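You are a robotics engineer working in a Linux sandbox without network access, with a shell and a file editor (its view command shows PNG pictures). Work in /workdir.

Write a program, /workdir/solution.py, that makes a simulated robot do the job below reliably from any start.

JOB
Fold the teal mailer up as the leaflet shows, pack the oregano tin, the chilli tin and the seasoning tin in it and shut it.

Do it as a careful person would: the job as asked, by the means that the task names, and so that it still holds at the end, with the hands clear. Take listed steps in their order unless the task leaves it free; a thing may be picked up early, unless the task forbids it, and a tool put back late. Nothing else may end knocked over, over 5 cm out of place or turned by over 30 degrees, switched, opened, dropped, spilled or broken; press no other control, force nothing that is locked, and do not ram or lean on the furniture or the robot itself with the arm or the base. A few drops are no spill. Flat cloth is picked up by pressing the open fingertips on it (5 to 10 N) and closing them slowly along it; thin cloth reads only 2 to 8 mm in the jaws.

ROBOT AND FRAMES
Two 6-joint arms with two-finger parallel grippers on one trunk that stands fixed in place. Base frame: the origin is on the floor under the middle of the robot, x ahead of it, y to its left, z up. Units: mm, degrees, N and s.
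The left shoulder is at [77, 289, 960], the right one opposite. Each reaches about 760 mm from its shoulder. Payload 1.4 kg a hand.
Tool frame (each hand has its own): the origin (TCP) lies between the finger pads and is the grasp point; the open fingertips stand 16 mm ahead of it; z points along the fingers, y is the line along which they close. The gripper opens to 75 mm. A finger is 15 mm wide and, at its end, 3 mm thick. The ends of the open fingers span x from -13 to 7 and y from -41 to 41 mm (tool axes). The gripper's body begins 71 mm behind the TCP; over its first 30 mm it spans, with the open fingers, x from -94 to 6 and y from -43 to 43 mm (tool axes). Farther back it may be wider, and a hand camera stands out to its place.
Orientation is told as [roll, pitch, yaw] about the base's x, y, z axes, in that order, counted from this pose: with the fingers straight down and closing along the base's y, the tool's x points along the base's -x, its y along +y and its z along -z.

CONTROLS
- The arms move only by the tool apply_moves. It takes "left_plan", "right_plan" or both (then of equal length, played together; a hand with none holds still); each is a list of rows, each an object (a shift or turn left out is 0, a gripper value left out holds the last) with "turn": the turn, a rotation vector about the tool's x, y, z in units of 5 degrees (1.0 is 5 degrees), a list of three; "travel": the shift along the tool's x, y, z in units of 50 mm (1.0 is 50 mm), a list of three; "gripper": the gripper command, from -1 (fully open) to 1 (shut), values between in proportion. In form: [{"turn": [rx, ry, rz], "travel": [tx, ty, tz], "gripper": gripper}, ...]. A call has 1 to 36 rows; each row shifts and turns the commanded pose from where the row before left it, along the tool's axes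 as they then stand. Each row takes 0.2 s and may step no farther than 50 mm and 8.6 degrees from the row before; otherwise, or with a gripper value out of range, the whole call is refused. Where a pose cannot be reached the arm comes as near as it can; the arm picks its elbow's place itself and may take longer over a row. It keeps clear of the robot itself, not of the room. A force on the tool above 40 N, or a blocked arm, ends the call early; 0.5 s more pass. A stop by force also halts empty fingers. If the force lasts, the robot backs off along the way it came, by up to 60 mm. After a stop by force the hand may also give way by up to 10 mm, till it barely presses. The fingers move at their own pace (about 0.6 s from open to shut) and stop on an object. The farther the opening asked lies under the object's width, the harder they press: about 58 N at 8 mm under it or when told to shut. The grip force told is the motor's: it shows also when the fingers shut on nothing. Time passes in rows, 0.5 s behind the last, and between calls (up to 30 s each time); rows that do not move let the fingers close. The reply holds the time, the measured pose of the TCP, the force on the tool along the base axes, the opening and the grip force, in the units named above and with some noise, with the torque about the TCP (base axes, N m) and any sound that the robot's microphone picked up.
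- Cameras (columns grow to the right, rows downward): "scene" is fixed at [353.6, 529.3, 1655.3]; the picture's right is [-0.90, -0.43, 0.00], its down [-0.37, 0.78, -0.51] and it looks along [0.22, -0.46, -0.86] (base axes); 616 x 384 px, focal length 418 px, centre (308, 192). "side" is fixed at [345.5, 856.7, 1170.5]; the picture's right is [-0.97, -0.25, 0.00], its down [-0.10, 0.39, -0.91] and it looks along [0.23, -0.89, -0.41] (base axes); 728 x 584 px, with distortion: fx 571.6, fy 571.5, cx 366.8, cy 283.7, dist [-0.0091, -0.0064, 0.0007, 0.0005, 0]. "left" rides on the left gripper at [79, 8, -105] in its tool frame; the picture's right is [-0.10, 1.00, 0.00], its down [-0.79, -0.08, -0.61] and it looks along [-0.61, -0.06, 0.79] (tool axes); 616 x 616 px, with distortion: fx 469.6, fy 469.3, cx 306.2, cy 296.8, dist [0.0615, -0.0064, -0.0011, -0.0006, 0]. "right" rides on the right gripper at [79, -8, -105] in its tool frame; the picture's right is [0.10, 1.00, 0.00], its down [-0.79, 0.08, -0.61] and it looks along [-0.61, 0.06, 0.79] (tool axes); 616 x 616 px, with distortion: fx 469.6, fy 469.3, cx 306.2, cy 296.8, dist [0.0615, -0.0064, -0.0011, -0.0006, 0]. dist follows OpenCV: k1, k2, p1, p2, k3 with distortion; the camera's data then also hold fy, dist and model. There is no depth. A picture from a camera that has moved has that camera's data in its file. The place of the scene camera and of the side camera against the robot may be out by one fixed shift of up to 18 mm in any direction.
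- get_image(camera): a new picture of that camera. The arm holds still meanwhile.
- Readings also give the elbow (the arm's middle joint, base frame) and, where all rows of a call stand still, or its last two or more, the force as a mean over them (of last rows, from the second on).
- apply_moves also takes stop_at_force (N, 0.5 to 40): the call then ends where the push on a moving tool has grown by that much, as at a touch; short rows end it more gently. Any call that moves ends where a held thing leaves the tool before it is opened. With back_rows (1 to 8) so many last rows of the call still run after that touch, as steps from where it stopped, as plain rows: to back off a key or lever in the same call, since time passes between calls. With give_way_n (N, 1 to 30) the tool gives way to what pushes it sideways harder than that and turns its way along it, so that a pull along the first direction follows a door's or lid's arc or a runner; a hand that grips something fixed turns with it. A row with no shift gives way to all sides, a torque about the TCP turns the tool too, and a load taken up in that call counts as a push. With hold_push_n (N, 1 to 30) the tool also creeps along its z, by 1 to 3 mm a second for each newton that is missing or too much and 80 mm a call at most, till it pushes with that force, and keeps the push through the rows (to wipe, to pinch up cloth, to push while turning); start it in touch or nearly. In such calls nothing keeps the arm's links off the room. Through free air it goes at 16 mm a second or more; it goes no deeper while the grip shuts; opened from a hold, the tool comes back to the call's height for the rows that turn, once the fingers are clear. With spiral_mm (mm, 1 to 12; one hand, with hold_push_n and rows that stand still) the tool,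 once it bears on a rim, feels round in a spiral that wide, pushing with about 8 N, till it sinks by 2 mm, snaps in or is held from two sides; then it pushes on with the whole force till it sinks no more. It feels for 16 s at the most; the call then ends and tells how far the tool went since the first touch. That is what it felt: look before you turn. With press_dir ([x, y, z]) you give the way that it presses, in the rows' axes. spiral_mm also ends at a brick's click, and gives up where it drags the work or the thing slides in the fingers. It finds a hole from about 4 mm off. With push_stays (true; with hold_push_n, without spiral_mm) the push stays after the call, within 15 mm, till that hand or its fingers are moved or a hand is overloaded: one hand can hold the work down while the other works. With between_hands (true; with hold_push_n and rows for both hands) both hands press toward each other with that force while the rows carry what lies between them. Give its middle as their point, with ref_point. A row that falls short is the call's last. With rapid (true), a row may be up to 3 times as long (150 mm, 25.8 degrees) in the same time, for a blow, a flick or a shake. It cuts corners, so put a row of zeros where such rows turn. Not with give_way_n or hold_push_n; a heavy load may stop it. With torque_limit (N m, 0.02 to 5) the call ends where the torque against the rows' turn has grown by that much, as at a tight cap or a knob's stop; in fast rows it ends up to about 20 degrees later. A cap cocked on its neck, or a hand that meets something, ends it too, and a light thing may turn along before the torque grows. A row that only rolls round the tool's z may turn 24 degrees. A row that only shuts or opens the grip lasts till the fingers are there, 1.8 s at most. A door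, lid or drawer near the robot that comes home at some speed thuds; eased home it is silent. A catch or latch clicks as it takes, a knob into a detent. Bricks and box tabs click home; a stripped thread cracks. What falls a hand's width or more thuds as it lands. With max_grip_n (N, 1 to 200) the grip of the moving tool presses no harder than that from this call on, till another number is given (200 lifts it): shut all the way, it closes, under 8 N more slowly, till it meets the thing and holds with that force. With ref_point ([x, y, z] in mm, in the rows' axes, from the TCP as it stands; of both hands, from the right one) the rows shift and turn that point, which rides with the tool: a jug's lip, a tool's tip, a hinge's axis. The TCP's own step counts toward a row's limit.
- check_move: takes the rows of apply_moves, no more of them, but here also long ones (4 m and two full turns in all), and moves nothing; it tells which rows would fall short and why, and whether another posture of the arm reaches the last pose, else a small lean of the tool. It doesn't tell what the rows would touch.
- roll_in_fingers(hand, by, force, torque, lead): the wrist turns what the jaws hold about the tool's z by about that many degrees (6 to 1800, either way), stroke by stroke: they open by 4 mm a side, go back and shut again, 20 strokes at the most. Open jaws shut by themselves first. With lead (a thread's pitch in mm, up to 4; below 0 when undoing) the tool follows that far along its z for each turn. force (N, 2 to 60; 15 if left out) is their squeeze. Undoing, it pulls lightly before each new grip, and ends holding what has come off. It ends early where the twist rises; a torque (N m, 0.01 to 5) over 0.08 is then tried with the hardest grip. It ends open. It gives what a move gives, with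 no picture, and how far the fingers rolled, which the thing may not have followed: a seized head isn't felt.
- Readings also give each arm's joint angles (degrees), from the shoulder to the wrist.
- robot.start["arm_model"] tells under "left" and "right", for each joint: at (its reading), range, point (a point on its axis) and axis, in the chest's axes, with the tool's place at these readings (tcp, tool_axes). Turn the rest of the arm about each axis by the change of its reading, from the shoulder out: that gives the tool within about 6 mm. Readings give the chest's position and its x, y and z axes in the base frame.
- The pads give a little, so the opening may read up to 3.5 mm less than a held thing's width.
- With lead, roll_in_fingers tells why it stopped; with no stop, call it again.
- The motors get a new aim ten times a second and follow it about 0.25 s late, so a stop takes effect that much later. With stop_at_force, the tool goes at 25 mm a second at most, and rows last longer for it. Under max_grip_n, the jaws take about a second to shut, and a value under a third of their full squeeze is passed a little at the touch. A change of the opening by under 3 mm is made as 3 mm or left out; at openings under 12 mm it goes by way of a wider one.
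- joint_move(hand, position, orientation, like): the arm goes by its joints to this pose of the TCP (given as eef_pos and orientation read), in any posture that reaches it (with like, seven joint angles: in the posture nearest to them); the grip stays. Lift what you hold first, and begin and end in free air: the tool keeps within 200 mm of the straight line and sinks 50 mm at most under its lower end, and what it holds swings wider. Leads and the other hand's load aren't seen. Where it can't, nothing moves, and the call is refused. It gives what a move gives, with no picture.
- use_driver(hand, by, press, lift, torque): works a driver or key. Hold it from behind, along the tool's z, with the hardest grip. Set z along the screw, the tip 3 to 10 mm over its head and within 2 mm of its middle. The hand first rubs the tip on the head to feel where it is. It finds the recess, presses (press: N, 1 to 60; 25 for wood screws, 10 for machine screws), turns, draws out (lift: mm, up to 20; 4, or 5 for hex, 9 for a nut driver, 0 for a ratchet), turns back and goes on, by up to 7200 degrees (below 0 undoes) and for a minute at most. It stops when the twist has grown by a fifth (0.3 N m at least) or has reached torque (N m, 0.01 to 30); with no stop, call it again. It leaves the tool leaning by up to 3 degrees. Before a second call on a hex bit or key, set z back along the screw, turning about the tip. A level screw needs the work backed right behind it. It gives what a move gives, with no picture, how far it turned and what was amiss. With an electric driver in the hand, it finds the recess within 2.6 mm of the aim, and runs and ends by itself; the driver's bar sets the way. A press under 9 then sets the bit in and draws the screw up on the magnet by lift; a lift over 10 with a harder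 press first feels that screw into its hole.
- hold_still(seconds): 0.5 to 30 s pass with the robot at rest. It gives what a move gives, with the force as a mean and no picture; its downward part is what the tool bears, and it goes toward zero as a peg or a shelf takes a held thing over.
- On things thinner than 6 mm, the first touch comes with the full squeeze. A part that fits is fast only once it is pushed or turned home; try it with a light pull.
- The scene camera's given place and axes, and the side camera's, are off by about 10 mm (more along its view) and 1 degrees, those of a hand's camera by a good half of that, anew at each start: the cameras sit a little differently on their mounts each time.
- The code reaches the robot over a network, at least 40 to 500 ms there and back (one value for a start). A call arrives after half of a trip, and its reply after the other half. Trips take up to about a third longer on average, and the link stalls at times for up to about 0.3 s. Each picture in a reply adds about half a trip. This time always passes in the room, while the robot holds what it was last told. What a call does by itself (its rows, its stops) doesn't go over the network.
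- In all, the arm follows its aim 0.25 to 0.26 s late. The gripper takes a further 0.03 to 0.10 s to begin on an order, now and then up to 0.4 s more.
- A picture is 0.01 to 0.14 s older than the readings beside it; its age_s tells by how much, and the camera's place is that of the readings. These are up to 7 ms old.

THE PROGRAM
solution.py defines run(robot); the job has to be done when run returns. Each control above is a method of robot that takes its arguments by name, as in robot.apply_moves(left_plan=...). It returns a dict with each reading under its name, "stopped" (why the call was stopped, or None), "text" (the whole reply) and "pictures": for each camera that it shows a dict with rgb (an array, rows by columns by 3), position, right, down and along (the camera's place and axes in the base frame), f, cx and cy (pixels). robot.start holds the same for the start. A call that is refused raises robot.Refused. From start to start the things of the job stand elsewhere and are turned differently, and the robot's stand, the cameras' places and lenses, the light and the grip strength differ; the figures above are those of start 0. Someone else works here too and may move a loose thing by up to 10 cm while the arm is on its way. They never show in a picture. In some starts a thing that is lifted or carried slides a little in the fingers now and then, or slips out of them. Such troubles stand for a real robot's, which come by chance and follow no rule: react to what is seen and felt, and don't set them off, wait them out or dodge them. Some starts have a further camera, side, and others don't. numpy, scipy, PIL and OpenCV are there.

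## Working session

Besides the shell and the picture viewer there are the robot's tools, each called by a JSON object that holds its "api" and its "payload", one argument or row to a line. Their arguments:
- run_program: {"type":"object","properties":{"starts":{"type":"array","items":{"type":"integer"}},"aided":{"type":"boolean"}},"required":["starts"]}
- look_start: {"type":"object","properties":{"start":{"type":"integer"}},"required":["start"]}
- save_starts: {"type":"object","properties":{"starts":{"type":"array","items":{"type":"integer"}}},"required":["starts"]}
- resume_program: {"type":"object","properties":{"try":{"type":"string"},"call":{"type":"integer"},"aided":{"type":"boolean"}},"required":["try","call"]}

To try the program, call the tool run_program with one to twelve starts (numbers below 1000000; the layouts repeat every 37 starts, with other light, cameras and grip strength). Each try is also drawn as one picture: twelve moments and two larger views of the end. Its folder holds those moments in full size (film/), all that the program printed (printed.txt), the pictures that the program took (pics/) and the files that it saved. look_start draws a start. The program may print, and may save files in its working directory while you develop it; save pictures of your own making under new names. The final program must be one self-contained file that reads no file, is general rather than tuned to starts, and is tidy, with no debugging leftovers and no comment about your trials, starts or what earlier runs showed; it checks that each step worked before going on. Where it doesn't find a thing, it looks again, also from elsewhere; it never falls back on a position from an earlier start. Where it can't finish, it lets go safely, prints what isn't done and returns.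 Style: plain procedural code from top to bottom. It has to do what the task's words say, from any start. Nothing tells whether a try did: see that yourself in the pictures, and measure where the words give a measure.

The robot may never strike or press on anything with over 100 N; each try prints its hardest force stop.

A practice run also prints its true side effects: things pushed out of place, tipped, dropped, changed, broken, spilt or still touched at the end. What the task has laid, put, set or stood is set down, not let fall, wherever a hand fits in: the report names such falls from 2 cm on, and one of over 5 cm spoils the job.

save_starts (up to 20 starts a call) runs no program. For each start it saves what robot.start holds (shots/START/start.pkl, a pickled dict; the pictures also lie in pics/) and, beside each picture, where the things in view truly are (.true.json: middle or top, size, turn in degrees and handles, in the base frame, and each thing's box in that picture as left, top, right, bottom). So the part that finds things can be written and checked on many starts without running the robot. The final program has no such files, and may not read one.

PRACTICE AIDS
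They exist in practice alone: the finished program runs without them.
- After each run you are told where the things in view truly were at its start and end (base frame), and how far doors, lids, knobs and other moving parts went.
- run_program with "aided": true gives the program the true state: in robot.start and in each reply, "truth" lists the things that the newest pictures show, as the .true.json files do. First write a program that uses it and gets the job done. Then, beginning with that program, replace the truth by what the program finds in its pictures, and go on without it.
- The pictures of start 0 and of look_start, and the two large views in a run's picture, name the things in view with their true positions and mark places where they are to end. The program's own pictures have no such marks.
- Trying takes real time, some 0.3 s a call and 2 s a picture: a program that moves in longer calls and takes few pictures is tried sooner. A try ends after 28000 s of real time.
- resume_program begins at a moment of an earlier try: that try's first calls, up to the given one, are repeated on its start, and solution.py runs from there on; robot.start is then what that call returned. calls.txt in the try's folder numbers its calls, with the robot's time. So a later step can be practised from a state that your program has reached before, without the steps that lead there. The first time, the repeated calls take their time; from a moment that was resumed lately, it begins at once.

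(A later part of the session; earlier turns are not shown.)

```bash
cd /workdir; cat src/a_base.py src/b_vision.py
```

```text
"""Folds a roll-end mailer from its flat blank, packs three tins into it and shuts it.

Lengths are in mm and angles in degrees.  The mailer's frame has its origin on the table under the middle of the
floor, X to the right side wall and Y to the lid.
"""
import cv2
import numpy as np
from scipy.ndimage import map_coordinates
from scipy.optimize import least_squares
from scipy.spatial import cKDTree

HANDS = ('left', 'right')
SIDE = {'left': 1, 'right': -1}
OTHER = {'left': 'right', 'right': 'left'}
OPEN, SHUT = -1., 1.
S = {}


class GiveUp(Exception):
    """A step did not work and cannot be repeated."""


# ---------------------------------------------------------------- geometry

def A(*values):
    return np.array(values, float)


X, Y, Z = np.eye(3)


def unit(v):
    return np.array(v, float) / np.linalg.norm(v, axis=-1, keepdims=True)


def sin(angle):
    return np.sin(np.radians(angle))


def cos(angle):
    return np.cos(np.radians(angle))


def atan(y, x):
    return np.degrees(np.arctan2(y, x))


def wrap(angle):
    return (angle + 180) % 360 - 180


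def turn(vector):
    """The rotation matrix of a rotation vector."""
    return cv2.Rodrigues(np.radians(np.array(vector, float)))[0]


def turn_of(R):
    """The rotation vector of a rotation matrix."""
    axis = A(R[2, 1] - R[1, 2], R[0, 2] - R[2, 0], R[1, 0] - R[0, 1]) / 2
    size = np.linalg.norm(axis)
    return axis / max(size, 1e-12) * atan(size, (np.trace(R) - 1) / 2)


def Rx(angle):
    return turn([angle, 0, 0])


def Ry(angle):
    return turn([0, angle, 0])


def Rz(angle):
    return turn([0, 0, angle])


def tool_axes(fingers, camera):
    """The tool's axes with the fingers pointing one way and the camera as far as can be toward another."""
    z = unit(fingers)
    x = unit(camera - z * (camera * z).sum(-1, keepdims=True))
    return np.stack([x, np.cross(z, x), z], -1)


def lean(toward, angle):
    """Straight down, tipped by an angle toward a level direction."""
    return -Z * cos(angle) + unit(toward) * sin(angle)


# ---------------------------------------------------------------- the arms

JOINT_RANGE = np.array([[-148, 173], [-88, 118], [2, 175], [-88, 88], [2, 178], [-118, 118]], float)
FLANGE = np.array([[0., 0, 1], [0, 1, 0], [-1, 0, 0]])
WRIST_TO_TCP = A(44, 0, 166.3)
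TIP = A(.5, 0, 16)
STIFFNESS = A(80, 80, 80, 12, 15, 15)
MASSES = A(1.4, 1., .45, .4, .7)
# What may be off in an arm: its joints' zeros, gains and sag, its foot's shift and tilt, its camera's shift and tilt.
ERROR_MEAN = np.r_[np.zeros(12), 0, .04, .08, .5, .5, .1, np.zeros(12)]
ERROR_SIZE = np.r_[.4, .6, .6, 3, 2, 2, [.012] * 6, .01, .05, .1, .4, .6, .2, 25, 25, 15, .6, .8, 4, 9, 7, 9, .7, .7, .7]


def shoulder(hand):
    return A(60, 300 * SIDE[hand], 960)


def forward(hand, q):
    """The TCP's pose at these joint angles, and a point and the axis of each joint."""
    s = SIDE[hand]
    R = Rz(-s * q[0])
    points = [shoulder(hand), shoulder(hand) + 20 * R[:, 0]]
    for angle, link in ((q[1], (0, 0, 264)), (q[2] - 90, (245, 0, 60)), (q[3], (74, 0, 0))):
        R = R @ Ry(angle)
        points.append(points[-1] + R @ link)
    T = R @ Rz(s * (q[4] - 90)) @ Rx(-s * q[5]) @ FLANGE
    axes = [-s * Z, R[:, 1], R[:, 1], R[:, 1], s * R[:, 2], -s * T[:, 2]]
    return points[-1] + T @ WRIST_TO_TCP, T, np.array(points + points[-1:]), np.array(axes)


def inverse(hand, p, R):
    """The joint angles of TCP poses, and how far they stay from the arm's limits."""
    s = SIDE[hand]
    w, U = p - R @ WRIST_TO_TCP - shoulder(hand), R @ FLANGE.T
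    pan = atan(w[..., 1], w[..., 0])
    ahead = cos(pan) * U[..., 0, 0] + sin(pan) * U[..., 1, 0]
    across = cos(pan)[..., None] * U[..., 1, :] - sin(pan)[..., None] * U[..., 0, :]
    acos = lambda c: np.degrees(np.arccos(np.clip(c, -1, 1)))
    yaw, pitch, roll = 90 - acos(across[..., 0]), atan(-U[..., 2, 0], ahead), atan(-across[..., 2], across[..., 1])
    out, up = np.hypot(w[..., 0], w[..., 1]) - 20 - 74 * cos(pitch), w[..., 2] + 74 * sin(pitch)
    upper, fore, span = 264., np.hypot(245, 60), np.hypot(out, up)
    lift = atan(out, up) - acos((upper ** 2 + span ** 2 - fore ** 2) / (2 * upper * span))
    elbow = acos((span ** 2 - upper ** 2 - fore ** 2) / (2 * upper * fore)) + atan(60, 245)
    q = np.stack([-s * pan, lift, elbow, pitch - lift - elbow + 90, 90 + s * yaw, -s * roll], -1)
    low, high = JOINT_RANGE.T + S['error'][hand][:6]
    return q, np.minimum(np.minimum(q - low, high - q).min(-1), (upper + fore - span) / 2)


def posture(hand, p, R):
    """The joint angles of a TCP pose and the torques that gravity puts on the joints there."""
    q = inverse(hand, p, R)[0]
    _, T, points, axes = forward(hand, q)
    centres = np.array([(points[1] + points[2]) / 2, (points[2] + points[3]) / 2, points[3], points[4], points[4] + T @ (5, 0, 60)])
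    moments = [MASSES[k:] @ (centres[k:] - point) for k, point in zip((0, 0, 1, 2, 4, 4), points)]
    return q, np.cross(axes, moments)[:, 2] * 9.81e-3


def erring_pose(hand, q, torques, error):
    """Where an arm with these errors truly holds its TCP."""
    p, R = forward(hand, q + error[:6] + error[6:12] * (q - (30, 30, 100, 30, 90, 0)) - error[12:18] * torques)[:2]
    tilt = turn(error[21:24])
    return shoulder(hand) + error[18:21] + tilt @ (p - shoulder(hand)), tilt @ R


def true_pose(hand, p, R):
    """Where the TCP truly is when it reads p and R."""
    q, torques = posture(hand, p, R)
    p0, R0 = forward(hand, q)[:2]
    p1, R1 = erring_pose(hand, q, torques, S['error'][hand])
    return p + p1 - p0, R1 @ R0.T @ R


def reading_for(hand, p, R):
    """What the TCP has to read in order to be at p and R."""
    aim, axes = p, R
    for _ in range(3):
        got, got_axes = true_pose(hand, aim, axes)
        aim, axes = aim + p - got, R @ got_axes.T @ axes
    return aim, axes


def reading(hand, reply=None):
    reply = reply or S['reply']
    roll, pitch, yaw = reply[hand + '_orientation']
    return A(*reply[hand + '_eef_pos']), Rz(yaw) @ Ry(pitch) @ Rx(roll) @ np.diag([-1., 1, -1])


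# ---------------------------------------------------------------- the mailer and how it is seen

CARD = 2.9
TABLE = 740.

def mirrored(half):
    return half + [(-x, y) for x, y in reversed(half)]

# name: (parent, a point of the crease, crease axis, outline), in the flat blank's own frame
PANELS = {
    'floor': (None, (0, 59), (-1, 0), [(98.3, -59), (98.3, 59), (-98.3, 59), (-98.3, -59)]),
    'front': ('floor', (0, -59), (-1, 0), mirrored([(4, -111.8), (8, -114.5), (11, -122), (95.6, -122), (95.6, -59)])),
    'back': ('floor', (0, 59), (1, 0), mirrored([(95.6, 59), (95.6, 122)])),
    'lid': ('back', (0, 122), (1, 0), mirrored([(87, 122), (87, 236.2)])),
    'tuck': ('lid', (0, 236.2), (1, 0), mirrored([(82, 236.2), (82, 272), (79.5, 282), (72, 289.5), (62, 292)])),
}
for _side, _s in (('R', 1), ('L', -1)):
    for _name, _parent, _x, _outline in (
            ('front ear', 'front', 95, [(95, -120), (125, -118), (150, -104), (150, -64), (148, -62), (95, -62)]),
            ('back ear', 'back', 95, [(95, 62), (148, 62), (150, 64), (150, 104), (125, 118), (95, 120)]),
            ('outer', 'floor', 98.3, [(98.3, -60.5), (161.4, -60.5), (161.4, 60.5), (98.3, 60.5)]),
            ('top', 'outer ' + _side, 161.4, [(161.4, -56.5), (168, -56.5), (168, 56.5), (161.4, 56.5)]),
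            ('inner', 'top ' + _side, 168, [(168, -56.3), (229.5, -53.5), (229.5, 53.5), (168, 56.3)]),
            ('wing', 'lid', 87, [(87, 124), (100, 127.5), (110, 133), (120, 142), (130, 155), (140.5, 173),
                                 (140.5, 210.5), (87, 229)])):
        PANELS[_name + ' ' + _side] = (_parent, (_s * _x, 0), (0, -_s), [(_s * x, y) for x, y in _outline][::_s])
SLOTS = [[(x - 2.2, y - 12), (x - 2.2, y + 12), (x + 2.2, y + 12), (x + 2.2, y - 12)]
         for x in (-91.7, 91.7) for y in (-31, 31)]


def edge_samples(name, spacing=5.):
    """Points along a panel's rim, their outward normals, and whether the rim is cut there or a crease."""
    others = [np.float32(v[3]) for k, v in PANELS.items() if k == PANELS[name][0] or v[0] == name]
    points, normals, cut = [], [], []
    for loop in [PANELS[name][3]] + (SLOTS if name == 'floor' else []):
        for a, b in zip(np.array(loop, float), np.roll(np.array(loop, float), -1, 0)):
            count = max(1, int(np.linalg.norm(b - a) / spacing))
            normal = unit([b[1] - a[1], a[0] - b[0]])
            for k in range(count):
                p = a + (b - a) * (k + .5) / count
                points.append([*p, 0])
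                normals.append([*normal, 0])
                cut.append(all(cv2.pointPolygonTest(o, tuple(p + .4 * normal), False) < 0 for o in others))
    return np.array(points), np.array(normals), np.array(cut)


def face_samples(name):
    """Points all over a panel."""
    outline = np.float32(PANELS[name][3])
    low, high = outline.min(0), outline.max(0)
    inner = [(x, y, 0) for x in np.arange(low[0] + 3, high[0], 7.) for y in np.arange(low[1] + 3, high[1], 7.)
             if cv2.pointPolygonTest(outline, (float(x), float(y)), False) > 0]
    return np.r_[inner, EDGES[name][0]]


EDGES = {name: edge_samples(name) for name in PANELS}
FACES = {name: face_samples(name) for name in PANELS}


def panel_poses(angles):
    """Each panel's turn and shift, from its middle plane in the flat blank to the mailer's frame."""
    poses = {None: (np.eye(3), A(0, 0, CARD / 2))}
    for name, (parent, point, axis, _) in PANELS.items():
        R, t = poses[parent]
        fold = turn(A(*axis, 0) * angles.get(name, 0.))
        poses[name] = (R @ fold, t + R @ (A(*point, 0) - fold @ A(*point, 0)))
    del poses[None]
    return poses


def pixels(pic, P):
    """Pixels of points given in the camera's axes."""
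    z = np.maximum(P[..., 2], 1.)
    x, y = P[..., 0] / z, P[..., 1] / z
    k1, k2, p1, p2, k3 = pic.get('dist', np.zeros(5))
    r2 = np.minimum(x * x + y * y, 2.)
    d = 1 + r2 * (k1 + r2 * (k2 + r2 * k3))
    u = x * d + 2 * p1 * x * y + p2 * (r2 + 2 * x * x)
    v = y * d + 2 * p2 * x * y + p1 * (r2 + 2 * y * y)
    return np.stack([pic['f'] * u + pic['cx'], pic.get('fy', pic['f']) * v + pic['cy']], -1)


def rays(pic, uv):
    """Directions of pixels in the camera's axes."""
    K = np.array([[pic['f'], 0, pic['cx']], [0, pic.get('fy', pic['f']), pic['cy']], [0, 0, 1]])
    xy = cv2.undistortPoints(np.array(uv, float).reshape(-1, 1, 2), K, np.array(pic.get('dist', np.zeros(5)), float))
    return np.c_[xy.reshape(-1, 2), np.ones(len(xy))]


def camera_pose(pic):
    u, _, v = np.linalg.svd(np.array([pic['right'], pic['down'], pic['along']], float).T)
    return A(*pic['position']), u @ v


def colours(pic):
    """Adds to a picture how teal each pixel is, and masks of the card and of the robot's dark parts."""
    if 'teal' not in pic:
        rgb = cv2.GaussianBlur(np.array(pic['rgb'], np.float32), (0, 0), .7)
        r, g, b = rgb[..., 0], rgb[..., 1], rgb[..., 2]
        pic['teal'] = np.minimum(g, b * 1.15) - r
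        pic['light'] = g
        pic['card'] = (pic['teal'] > .27 * g + 3) & (b < 1.45 * g)
        grey = (rgb.max(2) - rgb.min(2) < .3 * g + 8) & ~pic['card']
        dark = grey & (g < .6 * np.percentile(g, 85))
        pic['robot'] = cv2.morphologyEx(dark.astype(np.uint8), cv2.MORPH_OPEN, np.ones((7, 7), np.uint8))
    return pic


def first_hit(poses, eye, points):
    """For the rays from the eye through the points: how far along (1 is the point) they first meet card, and which panel."""
    best, which = np.full(len(points), np.inf), np.full(len(points), -1)
    for index, (name, (R, t)) in enumerate(poses.items()):
        e, d = (eye - t) @ R, (points - eye) @ R
        s = (np.sign(e[2]) * CARD / 2 - e[2]) / np.where(abs(d[:, 2]) < 1e-9, 1e-9, d[:, 2])
        x, y = e[0] + s * d[:, 0], e[1] + s * d[:, 1]
        inside = np.zeros(len(points), bool)
        outline = PANELS[name][3]
        for (x0, y0), (x1, y1) in zip(outline, outline[1:] + outline[:1]):
            if y0 != y1:
                inside ^= ((y0 > y) != (y1 > y)) & (x < x0 + (y - y0) * (x1 - x0) / (y1 - y0))
        hit = inside & (s > 0) & (s < best)
        best[hit], which[hit] = s[hit], index
    return best, which


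def visible_edges(pic, eye, axes, angles):
    """Rim points of the faces that the camera sees, and where they and their outward normals fall in the picture."""
    poses = panel_poses(angles)
    local, index, world, out, cut, facing = [], [], [], [], [], []
    for k, (name, (R, t)) in enumerate(poses.items()):
        p, n, c = EDGES[name]
        side = np.sign((eye - t) @ R[:, 2])
        p = p + A(0, 0, side * CARD / 2)
        w = p @ R.T + t
        local.append(p), index.append(np.full(len(p), k)), world.append(w), out.append(n @ R.T), cut.append(c)
        facing.append(abs((eye - w) @ R[:, 2]) / np.linalg.norm(eye - w, axis=1))
    local, index, world, out, cut, facing = map(np.concatenate, (local, index, world, out, cut, facing))
    along = np.cross(out, np.array([R[:, 2] for R, _ in poses.values()])[index])
    C = (world - eye) @ axes
    uv = pixels(pic, C)
    tangent = pixels(pic, C + along @ axes) - uv
    normal = tangent[:, ::-1] * (1, -1) / np.maximum(np.linalg.norm(tangent, axis=1, keepdims=True), 1e-6)
    normal *= np.sign(((pixels(pic, C + out @ axes) - uv) * normal).sum(1))[:, None]
    h, w = pic['rgb'].shape[:2]
    keep = (C[:, 2] > 30) & (facing > .12) & (uv > 4).all(1) & (uv < (w - 5, h - 5)).all(1)
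    keep &= (abs(C[:, :2]) < 1.1 * C[:, 2:]).all(1) & (np.linalg.norm(tangent, axis=1) > .2 * pic['f'] / C[:, 2])
    local, index, world, out, cut, uv, normal, C = (a[keep] for a in (local, index, world, out, cut, uv, normal, C))
    shift = (np.c_[normal, np.zeros(len(uv))] * C[:, 2:] / pic['f']) @ axes.T
    seen = (first_hit(poses, eye, world - 1.5 * shift)[1] == index) & (first_hit(poses, eye, world + 3 * shift)[0] > .97)
    behind = first_hit(poses, eye, world + (3 + 1.2 * CARD * pic['f'] / C[:, 2:]) * shift)[1] >= 0
    rim = ((eye - world) * out).sum(1) / np.linalg.norm(eye - world, axis=1) * CARD * pic['f'] / C[:, 2]
    use = seen & np.where(cut, ~behind | (rim > 1.), ~behind & (rim < 0))
    return {'local': local[use], 'index': index[use], 'uv': uv[use], 'normal': normal[use]}


def find_edges(pic, edges, reach):
    """For each rim point, how far along its normal the teal ends in the picture, and whether that was seen."""
    s = np.arange(-reach - 3, reach + 3.1, .5)
    at = edges['uv'][:, None] + s[None, :, None] * edges['normal'][:, None]
    take = lambda key, order: map_coordinates(pic[key], [at[..., 1], at[..., 0]], order=order, mode='nearest')
    teal, light, robot = take('teal', 1), take('light', 1), take('robot', 0)
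    drop = teal[:, 4:-8] - teal[:, 8:-4]
    inner, level = teal[:, 1:-11], light[:, 1:-11]
    outer = np.minimum(teal[:, 9:-3], teal[:, 11:-1])
    good = (inner > .22 * level + 2) & (outer < .6 * inner) & (robot[:, 12:] == 0) & (robot[:, :-12] == 0) & (robot[:, 9:-3] == 0)
    score = np.where(good, np.minimum(drop / np.maximum(inner, 1), .6) + .001 * drop, 0) * np.exp(-.5 * (s[6:-6] / reach) ** 2)
    k = score.argmax(1)
    rows = np.arange(len(k))
    found = score[rows, k] > .15
    window = np.clip(k[:, None] + 6 + np.arange(-5, 6), 0, len(s) - 1)
    profile = np.clip(teal[rows[:, None], window] / np.maximum(inner[rows, k], 1)[:, None], 0, 1)
    profile = np.minimum.accumulate(profile, axis=1)
    floor = profile[:, -1:]
    width = ((profile - floor) / np.maximum(1 - floor, .2)).sum(1)
    hidden = robot[:, len(s) // 2 - 6:len(s) // 2 + 7].any(1)
    return s[k + 6] + (width - 5.5) * .5, found, hidden


def fit_mailer(views, place, angles, free={}, slack=(8., 3.), reaches=(20, 12, 7, 4, 3)):
    """Fits the mailer's place, its free creases and a small error of each camera to the card's edges in the views.

    A view is a picture with the camera's place, its axes and how far they may be off.  free and slack tell how far
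    each crease and the mailer's place and turn may be off.
    """
    names = list(free)
    shared = 3 + len(names)
    sigma = np.r_[slack[0], slack[0], slack[1], [free[n] for n in names], np.repeat([s for v in views for s in v[3]], 3)]

    def folded(x):
        return {**angles, **{n: angles.get(n, 0.) + d for n, d in zip(names, x[3:])}}

    def camera(x, k):
        own, F = x[shared + 6 * k:][:6], Rz(place[2] + x[2])
        return F.T @ (views[k][1] + own[:3] - A(*(place[:2] + x[:2]), TABLE)), F.T @ turn(own[3:]) @ views[k][2]

    def project(x, edges):
        poses = list(panel_poses(folded(x)).values())
        turns, shifts = np.array([p[0] for p in poses]), np.array([p[1] for p in poses])
        along = []
        for k, e in enumerate(edges):
            eye, axes = camera(x, k)
            points = np.einsum('nij,nj->ni', turns[e['index']], e['local']) + shifts[e['index']]
            along.append((pixels(views[k][0], (points - eye) @ axes) * e['normal']).sum(1))
        return np.concatenate(along)

    x = np.zeros(len(sigma))
    for reach in reaches:
        edges = [visible_edges(colours(v[0]), *camera(x, k), folded(x)) for k, v in enumerate(views)]
        offset, found, hidden = map(np.concatenate, zip(*[find_edges(v[0], e, reach) for v, e in zip(views, edges)]))
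        base = project(x, edges)
        J = np.array([(project(x + .02 * d, edges) - base) / .02 for d in np.eye(len(x))]).T
        step = np.zeros(len(x))
        for scale in (.5, .35, .25, .2, .2):
            weight = found / (1 + ((offset - J @ step) / (scale * reach)) ** 2) ** 2 / (1.5 + .15 * reach) ** 2
            H = J.T @ (J * weight[:, None]) + np.diag(sigma ** -2.)
            step = np.linalg.solve(H, J.T @ (weight * offset) - x / sigma ** 2)
        x = x + step
    good = found & (abs(offset - J @ step) < 1.5)
    seen = good | ~hidden
    index = np.concatenate([e['index'] for e in edges])
    cov = np.linalg.inv(H)
    doubt = np.sqrt(np.diag(cov))
    return {'place': place + x[:3], 'angles': folded(x), 'cov': cov, 'place doubt': doubt[:3], 'doubt': dict(zip(names, doubt[3:])),
            'cameras': [(v[1] + x[shared + 6 * k:][:3], turn(x[shared + 6 * k + 3:][:3]) @ v[2]) for k, v in enumerate(views)],
            'good': int(good.sum()), 'seen': int(seen.sum()), 'score': good.sum() - .7 * (seen & ~good).sum(),
            'counts': {n: (int(good[index == k].sum()), int(seen[index == k].sum())) for k, n in enumerate(PANELS)}}


def mismatch(views, place, angles):
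    """How many blocks of 8 by 8 pixels are teal where the mailer would not be, or not teal where it would."""
    F, count = Rz(place[2]), 0
    outlines = [PANELS[name][3] @ R.T[:2] + t for name, (R, t) in panel_poses(angles).items()]
    corners, ends = np.concatenate(outlines) @ F.T + A(*place[:2], TABLE), np.cumsum([len(outline) for outline in outlines])
    for pic, eye, axes, _ in views:
        shape = np.zeros(pic['card'][4::8, 4::8].shape, np.uint8)
        for uv in np.split(pixels(pic, np.maximum((corners - eye) @ axes, (-999, -999, 20))), ends[:-1]):
            cv2.fillPoly(shape, [np.int32(2 * uv - 8)], 1, shift=4)
        count += ((shape != pic['card'][4::8, 4::8]) & (pic['robot'][4::8, 4::8] == 0)).sum()
    return count


def strain(angles, guess, free):
    """How unlikely angles are beside a guess."""
    return sum(((angles.get(name, 0) - guess.get(name, 0)) / size) ** 2 for name, size in free.items())


def match_outline(views, place, guess, free):
    """Bends the free creases step by step till the mailer's outline best covers the teal."""
    best = guess
    for step in (1, 1, 1, .5, .5):
        for name, size in free.items():
            best = min(({**best, name: best.get(name, 0) + way * step * size} for way in (0, -1, 1)),
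                       key=lambda angles: mismatch(views, place, angles) + 6 * strain(angles, guess, free))
    return best


def top_view(pic, eye, axes, layer, centre, half, cell, height, fill=0.):
    """A layer of the picture laid out on a level plane: rows run along y, columns along x."""
    steps = np.arange(-half, half + cell / 2, cell)
    x, y = np.meshgrid(centre[0] + steps, centre[1] + steps)
    C = (np.stack([x, y, np.full_like(x, height)], -1) - eye) @ axes
    uv = np.where((abs(C[..., :2]) < 1.1 * C[..., 2:]).all(-1)[..., None], pixels(pic, C), -9).astype(np.float32)
    return cv2.remap(np.float32(layer), uv[..., 0], uv[..., 1], cv2.INTER_LINEAR, borderValue=fill)


def match_blank(views, centre, reach, yaws, cell=5.):
    """The place and turn at which the flat blank's outline best covers the teal in the views."""
    half = int(320 / cell)
    evidence = 0
    for pic, eye, axes, _ in views:
        rgb = np.float32(colours(pic)['rgb'])
        layer = pic['card'] * 1. - (rgb[..., 0] > rgb[..., 2] * 1.08 + 3) - .15 * (~pic['card'] & (pic['robot'] == 0))
        evidence = evidence + top_view(pic, eye, axes, layer, centre, (half + int(reach / cell)) * cell, cell, TABLE + CARD)
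    best = (-np.inf,)
    for yaw in yaws:
        shape = np.zeros((2 * half + 1,) * 2, np.uint8)
        for _, _, _, outline in PANELS.values():
            cv2.fillPoly(shape, [np.int32(np.round((np.array(outline) @ Rz(yaw)[:2, :2].T / cell + half) * 16))], 1, shift=4)
        ring = cv2.dilate(shape, np.ones((11, 11), np.uint8)) - shape
        score = cv2.matchTemplate(evidence, np.float32(shape), cv2.TM_CCORR) - cv2.matchTemplate(np.maximum(evidence, -.3), np.float32(ring), cv2.TM_CCORR)
        row, col = np.unravel_index(score.argmax(), score.shape)
        best = max(best, (score.max() / shape.sum(), centre[0] + (col - int(reach / cell)) * cell, centre[1] + (row - int(reach / cell)) * cell, yaw))
    return best



def match_folded(view, place, angles):
    """The place within a hand's width or two of this one at which most of the partly folded mailer falls on teal."""
    pic, eye, axes, _ = view
    places = place + np.stack(np.meshgrid(*[np.arange(-140, 141, 10.)] * 2, np.arange(-42, 43, 7.)), -1).reshape(-1, 3)
    rim = card_points(angles, 6)
    points = np.dstack([placed(places, rim), np.tile(TABLE + rim[:, 2], (len(places), 1))])
    uv = pixels(pic, (points - eye) @ axes)
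    layer = np.maximum(cv2.dilate(np.uint8(pic['card']), np.ones((9, 9), np.uint8)), .6 * pic['robot'])
    return places[map_coordinates(layer, [uv[..., 1], uv[..., 0]], order=0, cval=.5).mean(1).argmax()]


# name: (hue, its spread, saturation)
TINS = {'oregano tin': (125, 36, .4), 'chilli tin': (356, 19, .4), 'seasoning tin': (27, 17, .75)}


def match_tin(view, name, centre, reach):
    """Where a disc of a tin's size and colour stands out best from what lies round it, and by how much."""
    pic, eye, axes, _ = view
    hue, saturation, value = cv2.split(cv2.cvtColor(cv2.GaussianBlur(np.float32(pic['rgb']), (0, 0), .8), cv2.COLOR_RGB2HSV))
    own, spread, full = TINS[name]
    layer = np.clip((spread - abs(wrap(hue - own))) / 6, 0, 1) * np.clip(saturation / full, 0, 1) * np.clip(value / 25 - 1, 0, 1)
    grown = 17 / (eye[2] - TABLE - 21)
    for cell, half, band in ((3., reach, 13), (1., 16, 5)):
        steps = np.dstack(np.meshgrid(*[np.arange(-66, 66.1, cell)] * 2))
        out = np.min([np.linalg.norm(steps - more * (centre - eye[:2]), axis=-1) - 23.3 * (1 + more) for more in np.linspace(0, grown, 6)], 0)
        inside, ring = (out < 0) & (out > -band), (out > 0) & (out < band)
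        evidence = top_view(pic, eye, axes, layer, centre, half + 66, cell, TABLE + 4)
        score = cv2.matchTemplate(evidence, np.float32(inside / inside.sum() - ring / ring.sum()), cv2.TM_CCORR)
        centre = centre + A(*np.unravel_index(score.argmax(), score.shape)[::-1]) * cell - half
    return centre, score.max()
```

```bash
cd /workdir; cat src/c_motion.py
```

```text
# ---------------------------------------------------------------- moving

# Points of a hand, in the tool's frame: camera, gripper body and wrist.
HAND_POINTS = np.array([[104, -20, -105], [104, 20, -105], [79, 0, -85], [79, 0, -125], [-94, -45, -62], [-94, 45, -62],
                        [6, -58, -71], [6, 58, -71], [-80, 0, -170], [-8, 0, -170], [-44, 40, -170], [-44, -40, -170]], float)
# A finger's rim as x, thickness and z; and balls round the gripper's body, its motor and its camera as x, y, z and radius.
FINGER = [(0, 0, 14), (-4, 1, 0), (4, 4, -14), (-24, 4, -14), (4, 8, -38), (-43, 8, -38), (-68, 11, -54)]
HAND_BALLS = [(x, y, -77, 15) for x in (-81, -44, -7) for y in (-32, 0, 32)] + [(-44, 0, z, 33) for z in (-115, -155, -195)] \
    + [(20, 0, -130, 9), (50, 0, -125, 9), (89, 0, -118, 26)]


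def mailer_frame(place=None):
    x, y, yaw = S['place'] if place is None else place
    return A(x, y, TABLE), Rz(yaw)


def in_room(point, axes, at=TIP, place=None):
    """The TCP pose that puts the tool's point 'at' on a point of the mailer's frame."""
    origin, F = mailer_frame(place)
    return origin + F @ (np.array(point, float) - axes @ at), F @ axes


def tip_now(hand, at=TIP, force=(0, 0, 0)):
    """Where a point of the tool is now while it pushes with a force, and the tool's axes, in the mailer's frame."""
    origin, F = mailer_frame()
    p, R = bearing(hand, *true_pose(hand, *reading(hand)), -F @ force, at, False)
    return F.T @ (p + R @ at - origin), F.T @ R


def margin(hand, p, R):
    """How much room a TCP pose leaves to the arm's limits, the robot's body and the table; below 0 it is not to be had."""
    points = p[..., None, :] + HAND_POINTS @ np.swapaxes(R, -1, -2)
    body = np.maximum(points[..., 0] - 168, 800 - points[..., 2]) / 2
    return np.minimum(inverse(hand, p, R)[1], np.minimum(body, (points[..., 2] - TABLE - 5) * 2).min(-1))


def call(control, **arguments):
    """Uses one of the robot's controls, and notes what was heard meanwhile."""
    reply = getattr(S['robot'], control)(**arguments)
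    S['heard'] += reply['text']
    if control != 'get_image':
        S['reply'] = reply
    return reply


def move(plans, step=25., swing=6., **options):
    """Plays lists of (position, axes, grip[, rows]) in the room's frame, one list a hand, all in step."""
    for hand, plan in plans.items():
        clear_the_way(hand, plan, 3)
    rows, aims = {h: [] for h in plans}, {h: [] for h in plans}
    last = {h: S['aim'][h] for h in plans}
    for k in range(max(map(len, plans.values()))):
        goals = {h: plan[min(k, len(plan) - 1)] for h, plan in plans.items()}
        ends = {h: reading_for(h, *goal[:2]) for h, goal in goals.items()}
        count = max(max(np.linalg.norm(ends[h][0] - last[h][0]) / step, np.linalg.norm(turn_of(last[h][1].T @ ends[h][1])) / swing,
                        *goals[h][3:], 1) for h in plans)
        count = int(np.ceil(count - 1e-6))
        for h in plans:
            p, R = last[h]
            shift, spin = (ends[h][0] - p) / count, turn_of(R.T @ ends[h][1]) / count
            for _ in range(count):
                rows[h].append({'travel': (R.T @ shift / 50).tolist(), 'turn': (spin / 5).tolist()})
                if goals[h][2] is not None:
                    rows[h][-1]['gripper'] = float(goals[h][2])
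                p, R = p + shift, R @ turn(spin)
                aims[h].append((p, R))
            last[h] = ends[h]
    total = len(rows[next(iter(plans))])
    size = int(np.ceil(total / np.ceil(total / 36)))
    for first in range(0, total, size):
        reply = call('apply_moves', **{h + '_plan': rows[h][first:first + size] for h in plans}, **options)
        short = [h for h in plans if reply['stopped'] or h + ' hand out of reach' in reply['text']]
        for h in plans:
            S['aim'][h] = reading(h) if h in short else aims[h][min(first + size, total) - 1]
        if short:
            return False
    return True


def bearing(hand, p, R, force, at=TIP, motors=True, torque=(0, 0, 0)):
    """The pose to aim at so that the soft arm, held up at p and R, pushes with a force at a point of the tool."""
    q = inverse(hand, p, R)[0]
    p0, R0, points, axes = forward(hand, q)
    give = S['error'][hand][12:18].clip(0) + motors * np.degrees(1 / STIFFNESS)
    p1, R1 = forward(hand, q + (np.cross(axes, p0 + R0 @ at - points) @ force + axes @ torque) / 1000 * give)[:2]
    return p + p1 - p0, R1 @ R0.T @ R


def step_to(point, axes, grip=None, rows=1, force=(0, 0, 0), at=TIP, torque=(0, 0, 0)):
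    """A waypoint in the mailer's frame: where the tool's point 'at' goes, and the force it is to push with there."""
    return {'point': np.array(point, float), 'axes': axes, 'grip': grip, 'rows': rows, 'force': np.array(force, float), 'at': at, 'torque': torque}


def sweep(plans, **options):
    """Moves the hands through their waypoints, in step."""
    F = mailer_frame()[1]
    return move({h: [(*bearing(h, *in_room(w['point'], w['axes'], w['at']), F @ w['force'], w['at'], True, F @ w['torque']), w['grip'], w['rows'])
                     for w in plan] for h, plan in plans.items()}, **options)


def hover(hand, point, axes, grip=SHUT, at=TIP):
    """Brings a hand to where its work begins, in the mailer's frame."""
    fly(hand, *in_room(point, axes, at), grip)
    if np.linalg.norm(tip_now(hand, at)[0] - point) > 30:
        raise GiveUp('the %s hand does not get to the mailer' % hand)


def arm_balls(hand, p, R, width):
    """Centres and radii of balls that cover a hand, its forearm and the motor that stands out from its wrist, for TCP poses."""
    local = np.array([(x, s * (width / 2 + thick), z, 3) for s in (-1, 1) for x, thick, z in FINGER] + HAND_BALLS)
    q = inverse(hand, p, R)[0][..., None]
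    ahead, pitch = X * cos(q[..., 0, :]) - Y * sin(q[..., 0, :]) * SIDE[hand], q[..., 1:4, :].sum(-2) - 90
    elbow = shoulder(hand) + ahead * (20 + 264 * sin(q[..., 1, :])) + Z * 264 * cos(q[..., 1, :])
    wrist = p - R @ WRIST_TO_TCP
    motor = np.linspace(wrist, wrist + 64 * (ahead * sin(pitch) + Z * cos(pitch)), 3, axis=-2)[..., 1:, :]
    forearm = np.linspace(wrist - 74 * (ahead * cos(pitch) - Z * sin(pitch)), elbow, 5, axis=-2)
    return np.concatenate([p[..., None, :] + local[:, :3] @ np.swapaxes(R, -1, -2), forearm, motor], -2), np.r_[local[:, 3], [42] * 5, 33, 33]


def arm_gap(hand, p, R, width):
    """How far an arm stays, at TCP poses, from where the robot would stop it for the other arm."""
    other, (balls, radii) = OTHER[hand], arm_balls(hand, p, R, width)
    return np.min([(np.linalg.norm(balls - centre, axis=-1) - radii).min(-1) - radius - 25
                   for centre, radius in zip(*arm_balls(other, *true_pose(other, *reading(other)), S['reply'][other + '_width']))], 0)


def clearance(hand, p, R, width=None):
    """How far an arm stays, at TCP poses, from the mailer, from other things, from the other arm and from its own limits."""
    width, (origin, F) = S['reply'][hand + '_width'] if width is None else width, mailer_frame()
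    balls, radii = arm_balls(hand, p, R, width)
    card = cKDTree(np.concatenate([FACES[name] @ turned.T + shift for name, (turned, shift) in panel_poses(S['angles']).items()]))
    things = np.minimum(np.maximum(room_at(balls), balls[..., 2] - TABLE - 25), room_at(balls, False))
    gaps = (np.minimum(card.query((balls - origin) @ F)[0], things) - radii).min(-1)
    return np.minimum(np.minimum(gaps, arm_gap(hand, p, R, width)), 2.5 * margin(hand, p, R))


def flight(hand, p, R, attempt):
    """Poses on a clear way to a pose: off the start, across with the wrist's joints turning evenly, and onto the goal."""
    p0, R0 = true_pose(hand, *S['aim'][hand])
    q0, q1 = inverse(hand, p0, R0)[0], inverse(hand, p, R)[0]
    count = int(max(np.linalg.norm(p - p0) / 25, abs(q1 - q0).max() / 6)) + 2
    turns = np.array([R0] * 6 + [forward(hand, q)[1] for q in np.linspace(q0, q1, count)[1:-1]] + [R] * 6)
    random = np.random.default_rng(0)
    for tries, size in ((1, 0), (150, 45), (300, 110))[attempt:]:
        off, onto = random.normal(size=(2, tries, 3)) * size + size * Z
        ways = np.concatenate([np.linspace(p0 + 0 * off, p0 + off, 6, axis=1), np.linspace(p0 + off, p + onto, count, axis=1)[:, 1:-1],
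                               np.linspace(p + onto, p + 0 * onto, 6, axis=1)], 1)
        clear = clearance(hand, ways, turns)
        gone = np.cumsum(np.linalg.norm(np.diff(ways, axis=1, prepend=ways[:, :1]), axis=-1), 1)
        wanted = np.minimum(np.minimum(clear[:, :1] + .15 * gone, clear[:, -1:] + .15 * (gone[:, -1:] - gone)) - 2, 18)
        lack = (wanted - clear).max(1).clip(0)
        best = np.argmin(lack + .01 * gone[:, -1])
        if lack[best] < 3:
            break
    LOG('   fly', hand, 'size', size, 'lack %.0f' % lack[best], 'ends', clear[best, [0, -1]], [f.function for f in __import__('inspect').stack()[2:5]]) if size or clear[best, -1] < 5 else 0
    return list(zip(ways[best], turns))[5:None if size else -5]


def clear_the_way(hand, poses, gap):
    """Parks the other hand if it has only been looking and is within a gap of these poses."""
    S['idle'].discard(hand)
    if OTHER[hand] in S['idle'] and arm_gap(hand, *(np.array([pose[k] for pose in poses]) for k in (0, 1)), 40).min() < gap:
        park(OTHER[hand])


def fly(hand, p, R, grip=None):
    """Goes to a pose through free air, and once more by a wider way if the hand did not get there."""
    for attempt in range(3):
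        clear_the_way(hand, [(p, R)], np.inf if attempt else 25)
        move({hand: [(*pose, grip) for pose in flight(hand, p, R, attempt)]}, step=40., swing=8.3)
        S['aim'][hand], aim = reading(hand), S['aim'][hand]
        there, axes = true_pose(hand, *reading(hand))
        if np.linalg.norm(there - p) < 12 and np.linalg.norm(turn_of(axes.T @ R)) < 4:
            S['aim'][hand] = aim
            return True
    return False


def park(hand, grip=None):
    """Takes a hand out of the way, to its own side."""
    return fly(hand, A(300, 40 + 440 * SIDE[hand], TABLE + 200), tool_axes(lean(X, 15), -X), grip)


# ---------------------------------------------------------------- looking

def snap(camera):
    """A new view: the picture, where its camera truly is, and how far that may be off."""
    pic = colours(dict(call('get_image', camera=camera)['pictures'][camera]))
    if camera not in HANDS:
        return (pic, *camera_pose(pic), (15., 1.5))
    eye, axes = camera_pose(pic)
    pic['mount'] = S['mount'][camera]
    R = axes @ pic['mount'][1].T
    pic['reading'] = eye - R @ pic['mount'][0], R
    return hand_view(camera, pic)


def hand_view(hand, pic):
    return (pic, *mounted(pic, true_pose(hand, *pic['reading']), S['error'][hand]), (1., .25))


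def mounted(pic, pose, error):
    """The pose of a hand's camera when the TCP has this pose."""
    p, R = pose
    return p + R @ (pic['mount'][0] + error[24:27]), R @ turn(error[27:30]) @ pic['mount'][1]


def fingertip_pixel(pics, error):
    """Where the end of the shut fingers stands out against the card, or None."""
    u, v = np.int32(pixels(pics[0], tip_in_camera(pics[0], error)))
    finger = np.mean([~pic['card'][v - 25:v + 30, u - 30:u + 31] for pic in pics], 0) > .7
    rows = np.flatnonzero(finger.sum(1) >= 4)
    if len(pics) < 5 or not len(rows) or not 3 < rows[0] < 45:
        return None
    return A(u - 30 + np.nonzero(finger[rows[0] + 1:rows[0] + 5])[1].mean(), v - 25 + rows[0] - .5)


def tip_in_camera(pic, error):
    eye, axes = mounted(pic, (np.zeros(3), np.eye(3)), error)
    return (A(4.8, 0, 15.5) - eye) @ axes


def solve_arm(hand, shots):
    """The arm's errors that best explain where its camera was found in pictures of the blank, and what is left over."""
    pics = [pic for pic, _ in shots]
    postures = [posture(hand, *pic['reading']) for pic in pics]
    weights = [np.linalg.inv(np.linalg.cholesky(fit['cov'][3:, 3:] + np.diag([.5] * 3 + [.1] * 3) ** 2)) for _, fit in shots]
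    tip = fingertip_pixel(pics, S['error'][hand])

    def residuals(error):
        parts = []
        for (pic, fit), (q, torques), weight in zip(shots, postures, weights):
            eye, axes = mounted(pic, erring_pose(hand, q, torques, error), error)
            parts.append(weight @ np.r_[fit['cameras'][0][0] - eye, turn_of(fit['cameras'][0][1] @ axes.T)])
        if tip is not None:
            parts.append(pixels(pics[0], tip_in_camera(pics[0], error)) - tip)
        return np.r_[np.concatenate(parts), (error - ERROR_MEAN) / ERROR_SIZE]

    result = least_squares(residuals, S['error'][hand], x_scale=ERROR_SIZE, loss='soft_l1', f_scale=2., max_nfev=8)
    return result.x, np.sqrt((result.fun[:6 * len(shots)].reshape(-1, 6) ** 2).mean(1))


def camera_from_blank(view, spread):
    """Fits a camera's pose to the flat blank at its known place; None if the picture does not bear that out."""
    pic, eye, axes, _ = view
    best = fit_mailer([(pic, eye, axes, spread)], S['place'], {}, slack=(.01, .01), reaches=(30, 20, 12, 7, 4, 3))
    if best['good'] < .75 * best['seen']:
        _, x, y, yaw = match_blank([view], S['place'][:2], 70, S['place'][2] + np.arange(-10, 11, 2), 4.)
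        back = Rz(S['place'][2] - yaw)
        moved = (pic, mailer_frame()[0] + back @ (eye - A(x, y, TABLE)), back @ axes, spread)
        best = max(best, fit_mailer([moved], S['place'], {}, slack=(.01, .01), reaches=(20, 12, 7, 4, 3, 3)), key=lambda f: f['score'])
    return best if best['good'] > max(60, .7 * best['seen']) else None


def viewpoints(hand, count=5000):
    """Random poses over the flat blank that the arm can take, and from which its camera sees much of the rim."""
    random, (origin, F) = np.random.default_rng(0), mailer_frame()
    p = origin + random.uniform((-170, -170, 65), (170, 170, 170), (count, 3))
    toward, slant, around = random.uniform((-180, 0, -110), (180, 45, 110), (count, 3)).T[..., None]
    around = around + atan(*(shoulder(hand) - origin)[1::-1])
    R = tool_axes(lean(X * cos(toward) + Y * sin(toward), slant), X * cos(around) + Y * sin(around))
    eye, sight = p + R @ (79, 0, -105), R @ (-.45, 0, .89)
    spot = (eye + sight * (TABLE - eye[:, 2:]) / np.minimum(sight[:, 2:], -.01) - origin) @ F
    points = p[:, None] + HAND_POINTS @ np.swapaxes(R, 1, 2)
    sees = (sight[:, 2] < -.6) & (abs(spot[:, 0]) < 150) & (abs(spot[:, 1] - 65) < 135)
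    free = (points[..., 0].max(1) < origin[0] + 190) & (points[..., 2].min(1) > TABLE + 60) & (margin(hand, p, R) > 12)
    return list(zip(p[sees & free], R[sees & free]))


def calibration_poses(hand, count):
    """A tour of viewpoints that are as unlike each other as the arm allows."""
    pool = [(p, R, inverse(hand, p, R)[0] * (2, 2, 1.5, 1, 1.3, .7)) for p, R in viewpoints(hand)]
    if len(pool) < count:
        raise GiveUp('the %s hand cannot look at the blank' % hand)
    chosen = [max(pool, key=lambda c: c[0][2] - 150 * (c[1] @ (-.45, 0, .89))[2])]
    while len(chosen) < count:
        chosen.append(max(pool, key=lambda c: min(np.linalg.norm(c[2] - d[2]) for d in chosen)))
    tour = [chosen.pop(0)]
    while chosen:
        tour.append(chosen.pop(int(np.argmin([np.linalg.norm(c[2] - tour[-1][2]) for c in chosen]))))
    return [pose[:2] for pose in tour]


def calibrate(hand, count=12):
    """Learns how the arm and its camera are off by looking at the flat blank from many sides; tells whether the pictures agree."""
    shots, S['error'][hand] = [], ERROR_MEAN.copy()
    for pose in calibration_poses(hand, count):
        fly(hand, *pose, SHUT)
        view = snap(hand)
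        fit = camera_from_blank(view, (25., 5.) if len(shots) < 3 else (12., 4.))
        if fit:
            shots.append((view[0], fit))
            S['error'][hand], misfit = solve_arm(hand, shots)
    LOG('cal', hand, len(shots), shots and misfit.round(1), [f['good'] for _, f in shots], '\n', np.array2string(S['error'][hand], precision=2))
    if len(shots) < .7 * count or (misfit > 2.5).sum() > 2:
        return False
    S['error'][hand] = solve_arm(hand, [shot for shot, off in zip(shots, misfit) if off <= 2.5])[0]
    S['pictures'][hand] = [pic for pic, _ in shots]
    return True


def begin(robot):
    S.clear()
    S.update(robot=robot, reply=robot.start, heard='', idle=set(), angles={}, tins={}, pictures={}, error={h: ERROR_MEAN.copy() for h in HANDS},
             aim={h: reading(h, robot.start) for h in HANDS}, mount={})
    for hand in HANDS:
        if hand in robot.start.get('pictures', {}):
            (p, R), (eye, axes) = reading(hand), camera_pose(robot.start['pictures'][hand])
            S['mount'][hand] = R.T @ (eye - p), R.T @ axes


def best_fit(views, place, guesses, free, slack):
    """The fit to edges and outline that comes out best, starting from each guess."""
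    fits = []
    for guess in guesses:
        matched = match_outline(views, place, guess, free)
        for angles in (guess, matched) if strain(matched, guess, free) else [guess]:
            fit = fit_mailer(views, place, angles, free, slack)
            fit['mismatch'] = mismatch(views, fit['place'], fit['angles'])
            fit['score'] -= .1 * fit['mismatch'] + strain(fit['angles'], guess, free)
            fit['fine'] = fit['good'] > max(25, .55 * fit['seen']) and fit['mismatch'] < 700 * len(views)
            fits.append(fit)
    return max(fits, key=lambda f: f['score'])


def believe(views, free, guesses, slack):
    """Corrects the mailer's place and the free creases by these views; tells whether they showed those most in doubt."""
    guesses = [{**S['angles'], **guess} for guess in guesses]
    fit = best_fit(views, S['place'], guesses, free, slack)
    if not fit['fine']:
        fit = best_fit(views, S['place'], [fit['angles']], {**dict.fromkeys(list(PANELS)[1:], 3.), **free}, slack)
    if not fit['fine'] and 'holder' not in S:
        fit = max(fit, best_fit(views, match_folded(views[-1], S['place'], guesses[-1]), guesses, free, (12., 5.)), key=lambda f: f['score'])
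    SEEN(views, fit, guesses, free, slack)
    if not fit['fine']:
        return False
    if 'holder' in S:
        (holder, point, axes, force), (old, F), (new, G) = S['holder'], mailer_frame(), mailer_frame(fit['place'])
        S['holder'] = holder, G.T @ (old + F @ point - new), G.T @ F @ axes, force
    S['place'], S['angles'] = fit['place'], fit['angles']
    return all(fit['doubt'][name] < .75 * size for name, size in free.items() if size >= 8)


def look(hand, free={}, guesses=({},), slack=(4., 1.5)):
    """Looks at the mailer from where the hand is."""
    return believe([snap(hand)], free, guesses, slack)


def inspect(hand, target, sight, free={}, guesses=({},), slack=(4., 1.5), distance=350., above=True):
    """Looks at a point of the mailer along a direction, for creases also from above, and from elsewhere if that does not tell."""
    views, pairs = [], bool(free) and above
    asides = (-3 * Z - .5 * Y, .6 * Y, -Z + .5 * Y, -.5 * Y) if above else (.3 * Y, .25 * Z, -.25 * Y)
    for attempt, aside in enumerate((0 * Z, *asides)):
        origin, F = mailer_frame()
        survey(hand, origin + F @ target, F @ (unit(sight) + aside), distance + 15 * attempt)
        views = views[-1:] * pairs + [snap(hand)]
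        if len(views) > pairs and believe(views, free, guesses, slack):
            return views[-1]
    raise GiveUp('the mailer does not look as it should')


def survey(hand, target, sight, distance=340., grip=SHUT):
    """Brings a hand's camera to look at a point of the room, as nearly along a direction as the arms allow."""
    random = np.random.default_rng(0)
    sights = unit(unit(sight) + random.normal(0, .22, (3000, 3)))
    R = tool_axes(sights, random.normal(size=(3000, 3))) @ Ry(24)
    p = target - distance * random.uniform(.85, 1.15, (3000, 1)) * sights - R @ (79, 0, -105)
    turning = abs(inverse(hand, p, R)[0] - inverse(hand, *reading(hand))[0]).max(1)
    best = np.argmax(.5 * np.minimum(clearance(hand, p, R), 30) + 25 * sights @ unit(sight) - .015 * turning)
    fly(hand, p[best], R[best], grip)
    S['idle'].add(hand)


def opening(width):
    """The gripper's command for an opening."""
    return np.clip(1 - width / 37.5, OPEN, SHUT)


def fingertip(axes, width, toward):
    """The end of the finger that lies farther toward a direction, in the tool's frame."""
    return TIP + A(0, (width / 2 + 1) * np.sign(axes[:, 1] @ toward), 0)


def hold(hand, w, force=18):
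    """Presses the mailer on the table with the shut fingertips."""
    point, axes = w['point'], w['axes']
    hover(hand, point + 60 * Z, axes)
    sweep({hand: [step_to(point + 8 * Z, axes), step_to(point, axes, rows=2), step_to(point, axes, rows=4, force=-force * Z)]})
    S['holder'] = hand, point, axes, force


def braced(hand, plan, **options):
    """Moves one hand through its waypoints while the hand that holds the mailer pushes back against it."""
    def against(w):
        _, point, axes, press = S['holder']
        force = -.7 * w['force'] * (1, 1, 0)
        return step_to(point, axes, force=force - press * Z, torque=np.cross(w['point'] - point, force) * (0, 0, 'rest' in S))

    return sweep({hand: plan, **({OTHER[hand]: [against(w) for w in plan]} if 'holder' in S else {})}, **options)


def given(point):
    """How far a point of the mailer has gone along with the fingers that grip it."""
    if 'rest' not in S:
        return np.zeros(3)
    (p0, R0), (p1, R1), F = S['rest'], reading(S['holder'][0]), mailer_frame()[1]
    return 1.3 * (F.T @ (p1 - p0) + np.cross(F.T @ np.radians(turn_of(R1 @ R0.T)), point - S['holder'][1]))


def let_go(height=90):
    """Lifts the hand that holds the mailer."""
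    hand, point, axes, _ = S.pop('holder')
    sweep({hand: [step_to(point + 4 * Z, axes, rows=4), step_to(point + height * Z, axes)]})
```

```bash
cd /workdir; wc /tmp/plan_all.txt; grep -n -E '!!|FAILED|Error|Traceback' /tmp/plan_all.txt | cut -c1-220 | head -50; cat tools/shut.sh
```

```text
 1218 10542 56204 /tmp/plan_all.txt
741:   !! draw oregano tin
#!/bin/bash
# usage: shut.sh RUN [lines] -- compact log of the shut stage
sed -n '/===== shut/,$p' /workdir/runs/$1/log.txt | grep -v STATE | sed -E 's/ sd \[[^]]*\]//; s/ (back|be[LR]|fe[LR]|front|in[LR]|out[LR]|top[LR])[=~]-?[0-9]+//g; s/ +/ /g; s/\[ /[/g; s/ 74[0-9]\]/]/' | cut -c1-170 | head -${2:-60}
```

```bash
cd /workdir; head -40 /tmp/plan_all.txt | cut -c1-150; tail -5 /tmp/plan_all.txt; sed -n 725,750p /tmp/plan_all.txt | cut -c1-150
```

```text
#### 0 edge 242 start [425. 165.  -4.]
= back
= front
= sideR
make_way right 1 [425. 165. -74.] 14.0 way 14.0 [30. 60.] fold_ear
make_way right 1 [425. 165. -95.] 14.0 way 14.0 [0. 0.] fold_ear
make_way right 0 [410. 165. -95.] 14.0 way 14.0 [0. 0.] lift_side
make_way right 0 [410. 165. -95.] 14.0 way 14.0 [0. 0.] right_back_wall
make_way right 0 [410. 165. -95.] 13.3 way 14.0 [0. 0.] roll_side
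= sideL
make_way right 0 [410. 165. -95.] 14.0 way 14.0 [0. 0.] grip_wall
make_way left 0 [410. 165. -95.] 14.0 way 14.0 [0. 0.] fold_ear
make_way left 0 [410. 165. -95.] 8.2 way 14.0 [0. 0.] fold_ear
make_way left 0 [410. 135. -81.] 14.0 way 14.0 [0. 0.] lift_side
make_way left 0 [410. 135. -81.] 14.0 way 14.0 [0. 0.] roll_side
= pack
make_way right 0 [410.  75. -81.] 14.0 way 14.0 [0. 0.] pack
grasp oregano tin [ 667. -155.  757.] [192] [39] 12.0
grasp chilli tin [ 592. -178.  757.] [192] [31] 12.0
grasp seasoning tin [ 518. -201.  757.] [192] [31] 12.0
= wingR
make_way right 1 [410.  75. -88.] 14.0 way 14.0 [0. 0.] crease_flap
make_way right 0 [410.  75. -88.] 14.0 way 14.0 [0. 0.] fold_wing
= wingL
make_way right 0 [410.  75. -88.] 14.0 way 14.0 [0. 0.] grip_wall
make_way left 0 [410.  75. -81.] 14.0 way 14.0 [0. 0.] crease_flap
make_way left 0 [410.  75. -81.] 9.1 way 14.0 [0. 0.] fold_wing
= tuck
make_way left 1 [410.  75. -67.] 14.0 way 14.0 [0. 0.] crease_flap
= shut
make_way left 0 [410.  75. -67.] 10.1 way 14.0 [0. 0.] shut_lid
calls 164
#### 1 edge 182 start [410. 105. -11.]
= back
= front
= sideR
make_way left 0 [455. 105. -11.] 14.0 way 14.0 [0. 0.] take_hold
make_way right 1 [455. 105. -74.] 14.0 way 14.0 [0. 0.] fold_ear
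make_way right 1 [ 455.  105. -102.] 14.0 way 14.0 [0. 0.] fold_ear
make_way right 0 [455. 105. -81.] 14.0 way 14.0 [0. 0.] lift_side
= tuck
make_way left 1 [410.  75. -67.] 14.0 way 14.0 [0. 0.] crease_flap
= shut
make_way left 0 [410.  75. -67.] 10.1 way 14.0 [0. 0.] shut_lid
calls 167
= front
= sideR
make_way right 1 [455.  60. -74.] 14.0 way 14.0 [0. 0.] fold_ear
make_way right 1 [440.  60. -95.] 14.0 way 14.0 [0. 0.] fold_ear
make_way right 0 [440.  60. -95.] 14.0 way 14.0 [0. 0.] lift_side
make_way right 0 [440.  60. -95.] 7.1 way 14.0 [0. 0.] right_back_wall
make_way right 0 [440.  60. -95.] 14.0 way 14.0 [0. 0.] roll_side
= sideL
make_way right 0 [440.  60. -95.] 14.0 way 14.0 [0. 0.] grip_wall
make_way left 0 [440.  60. -95.] 14.0 way 14.0 [0. 0.] fold_ear
make_way left 0 [440.  60. -95.] 10.7 way 14.0 [0. 0.] fold_ear
make_way left 0 [440.  60. -88.] 14.0 way 14.0 [0. 0.] lift_side
make_way left 0 [440.  60. -88.] 14.0 way 14.0 [0. 0.] roll_side
= pack
make_way right 0 [440.  60. -88.] 9.5 way 14.0 [0. 0.] pack
grasp oregano tin [ 740. -209.  757.] [186] [42] -16.3
   !! draw oregano tin
grasp oregano tin [ 715.2 -212.3  757. ] [186] [42] 4.7
grasp chilli tin [ 676. -253.  757.] [186] [35] 12.0
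grasp seasoning tin [ 612. -298.  757.] [180] [31] 12.0
= wingR
make_way right 1 [440.  60. -95.] 14.0 way 14.0 [0. 0.] crease_flap
make_way right 0 [440.  60. -95.] 14.0 way 14.0 [0. 0.] fold_wing
= wingL
make_way right 0 [440.  60. -95.] 14.0 way 14.0 [0. 0.] grip_wall
make_way left 1 [440.  60. -81.] 14.0 way 14.0 [0. 0.] crease_flap
```

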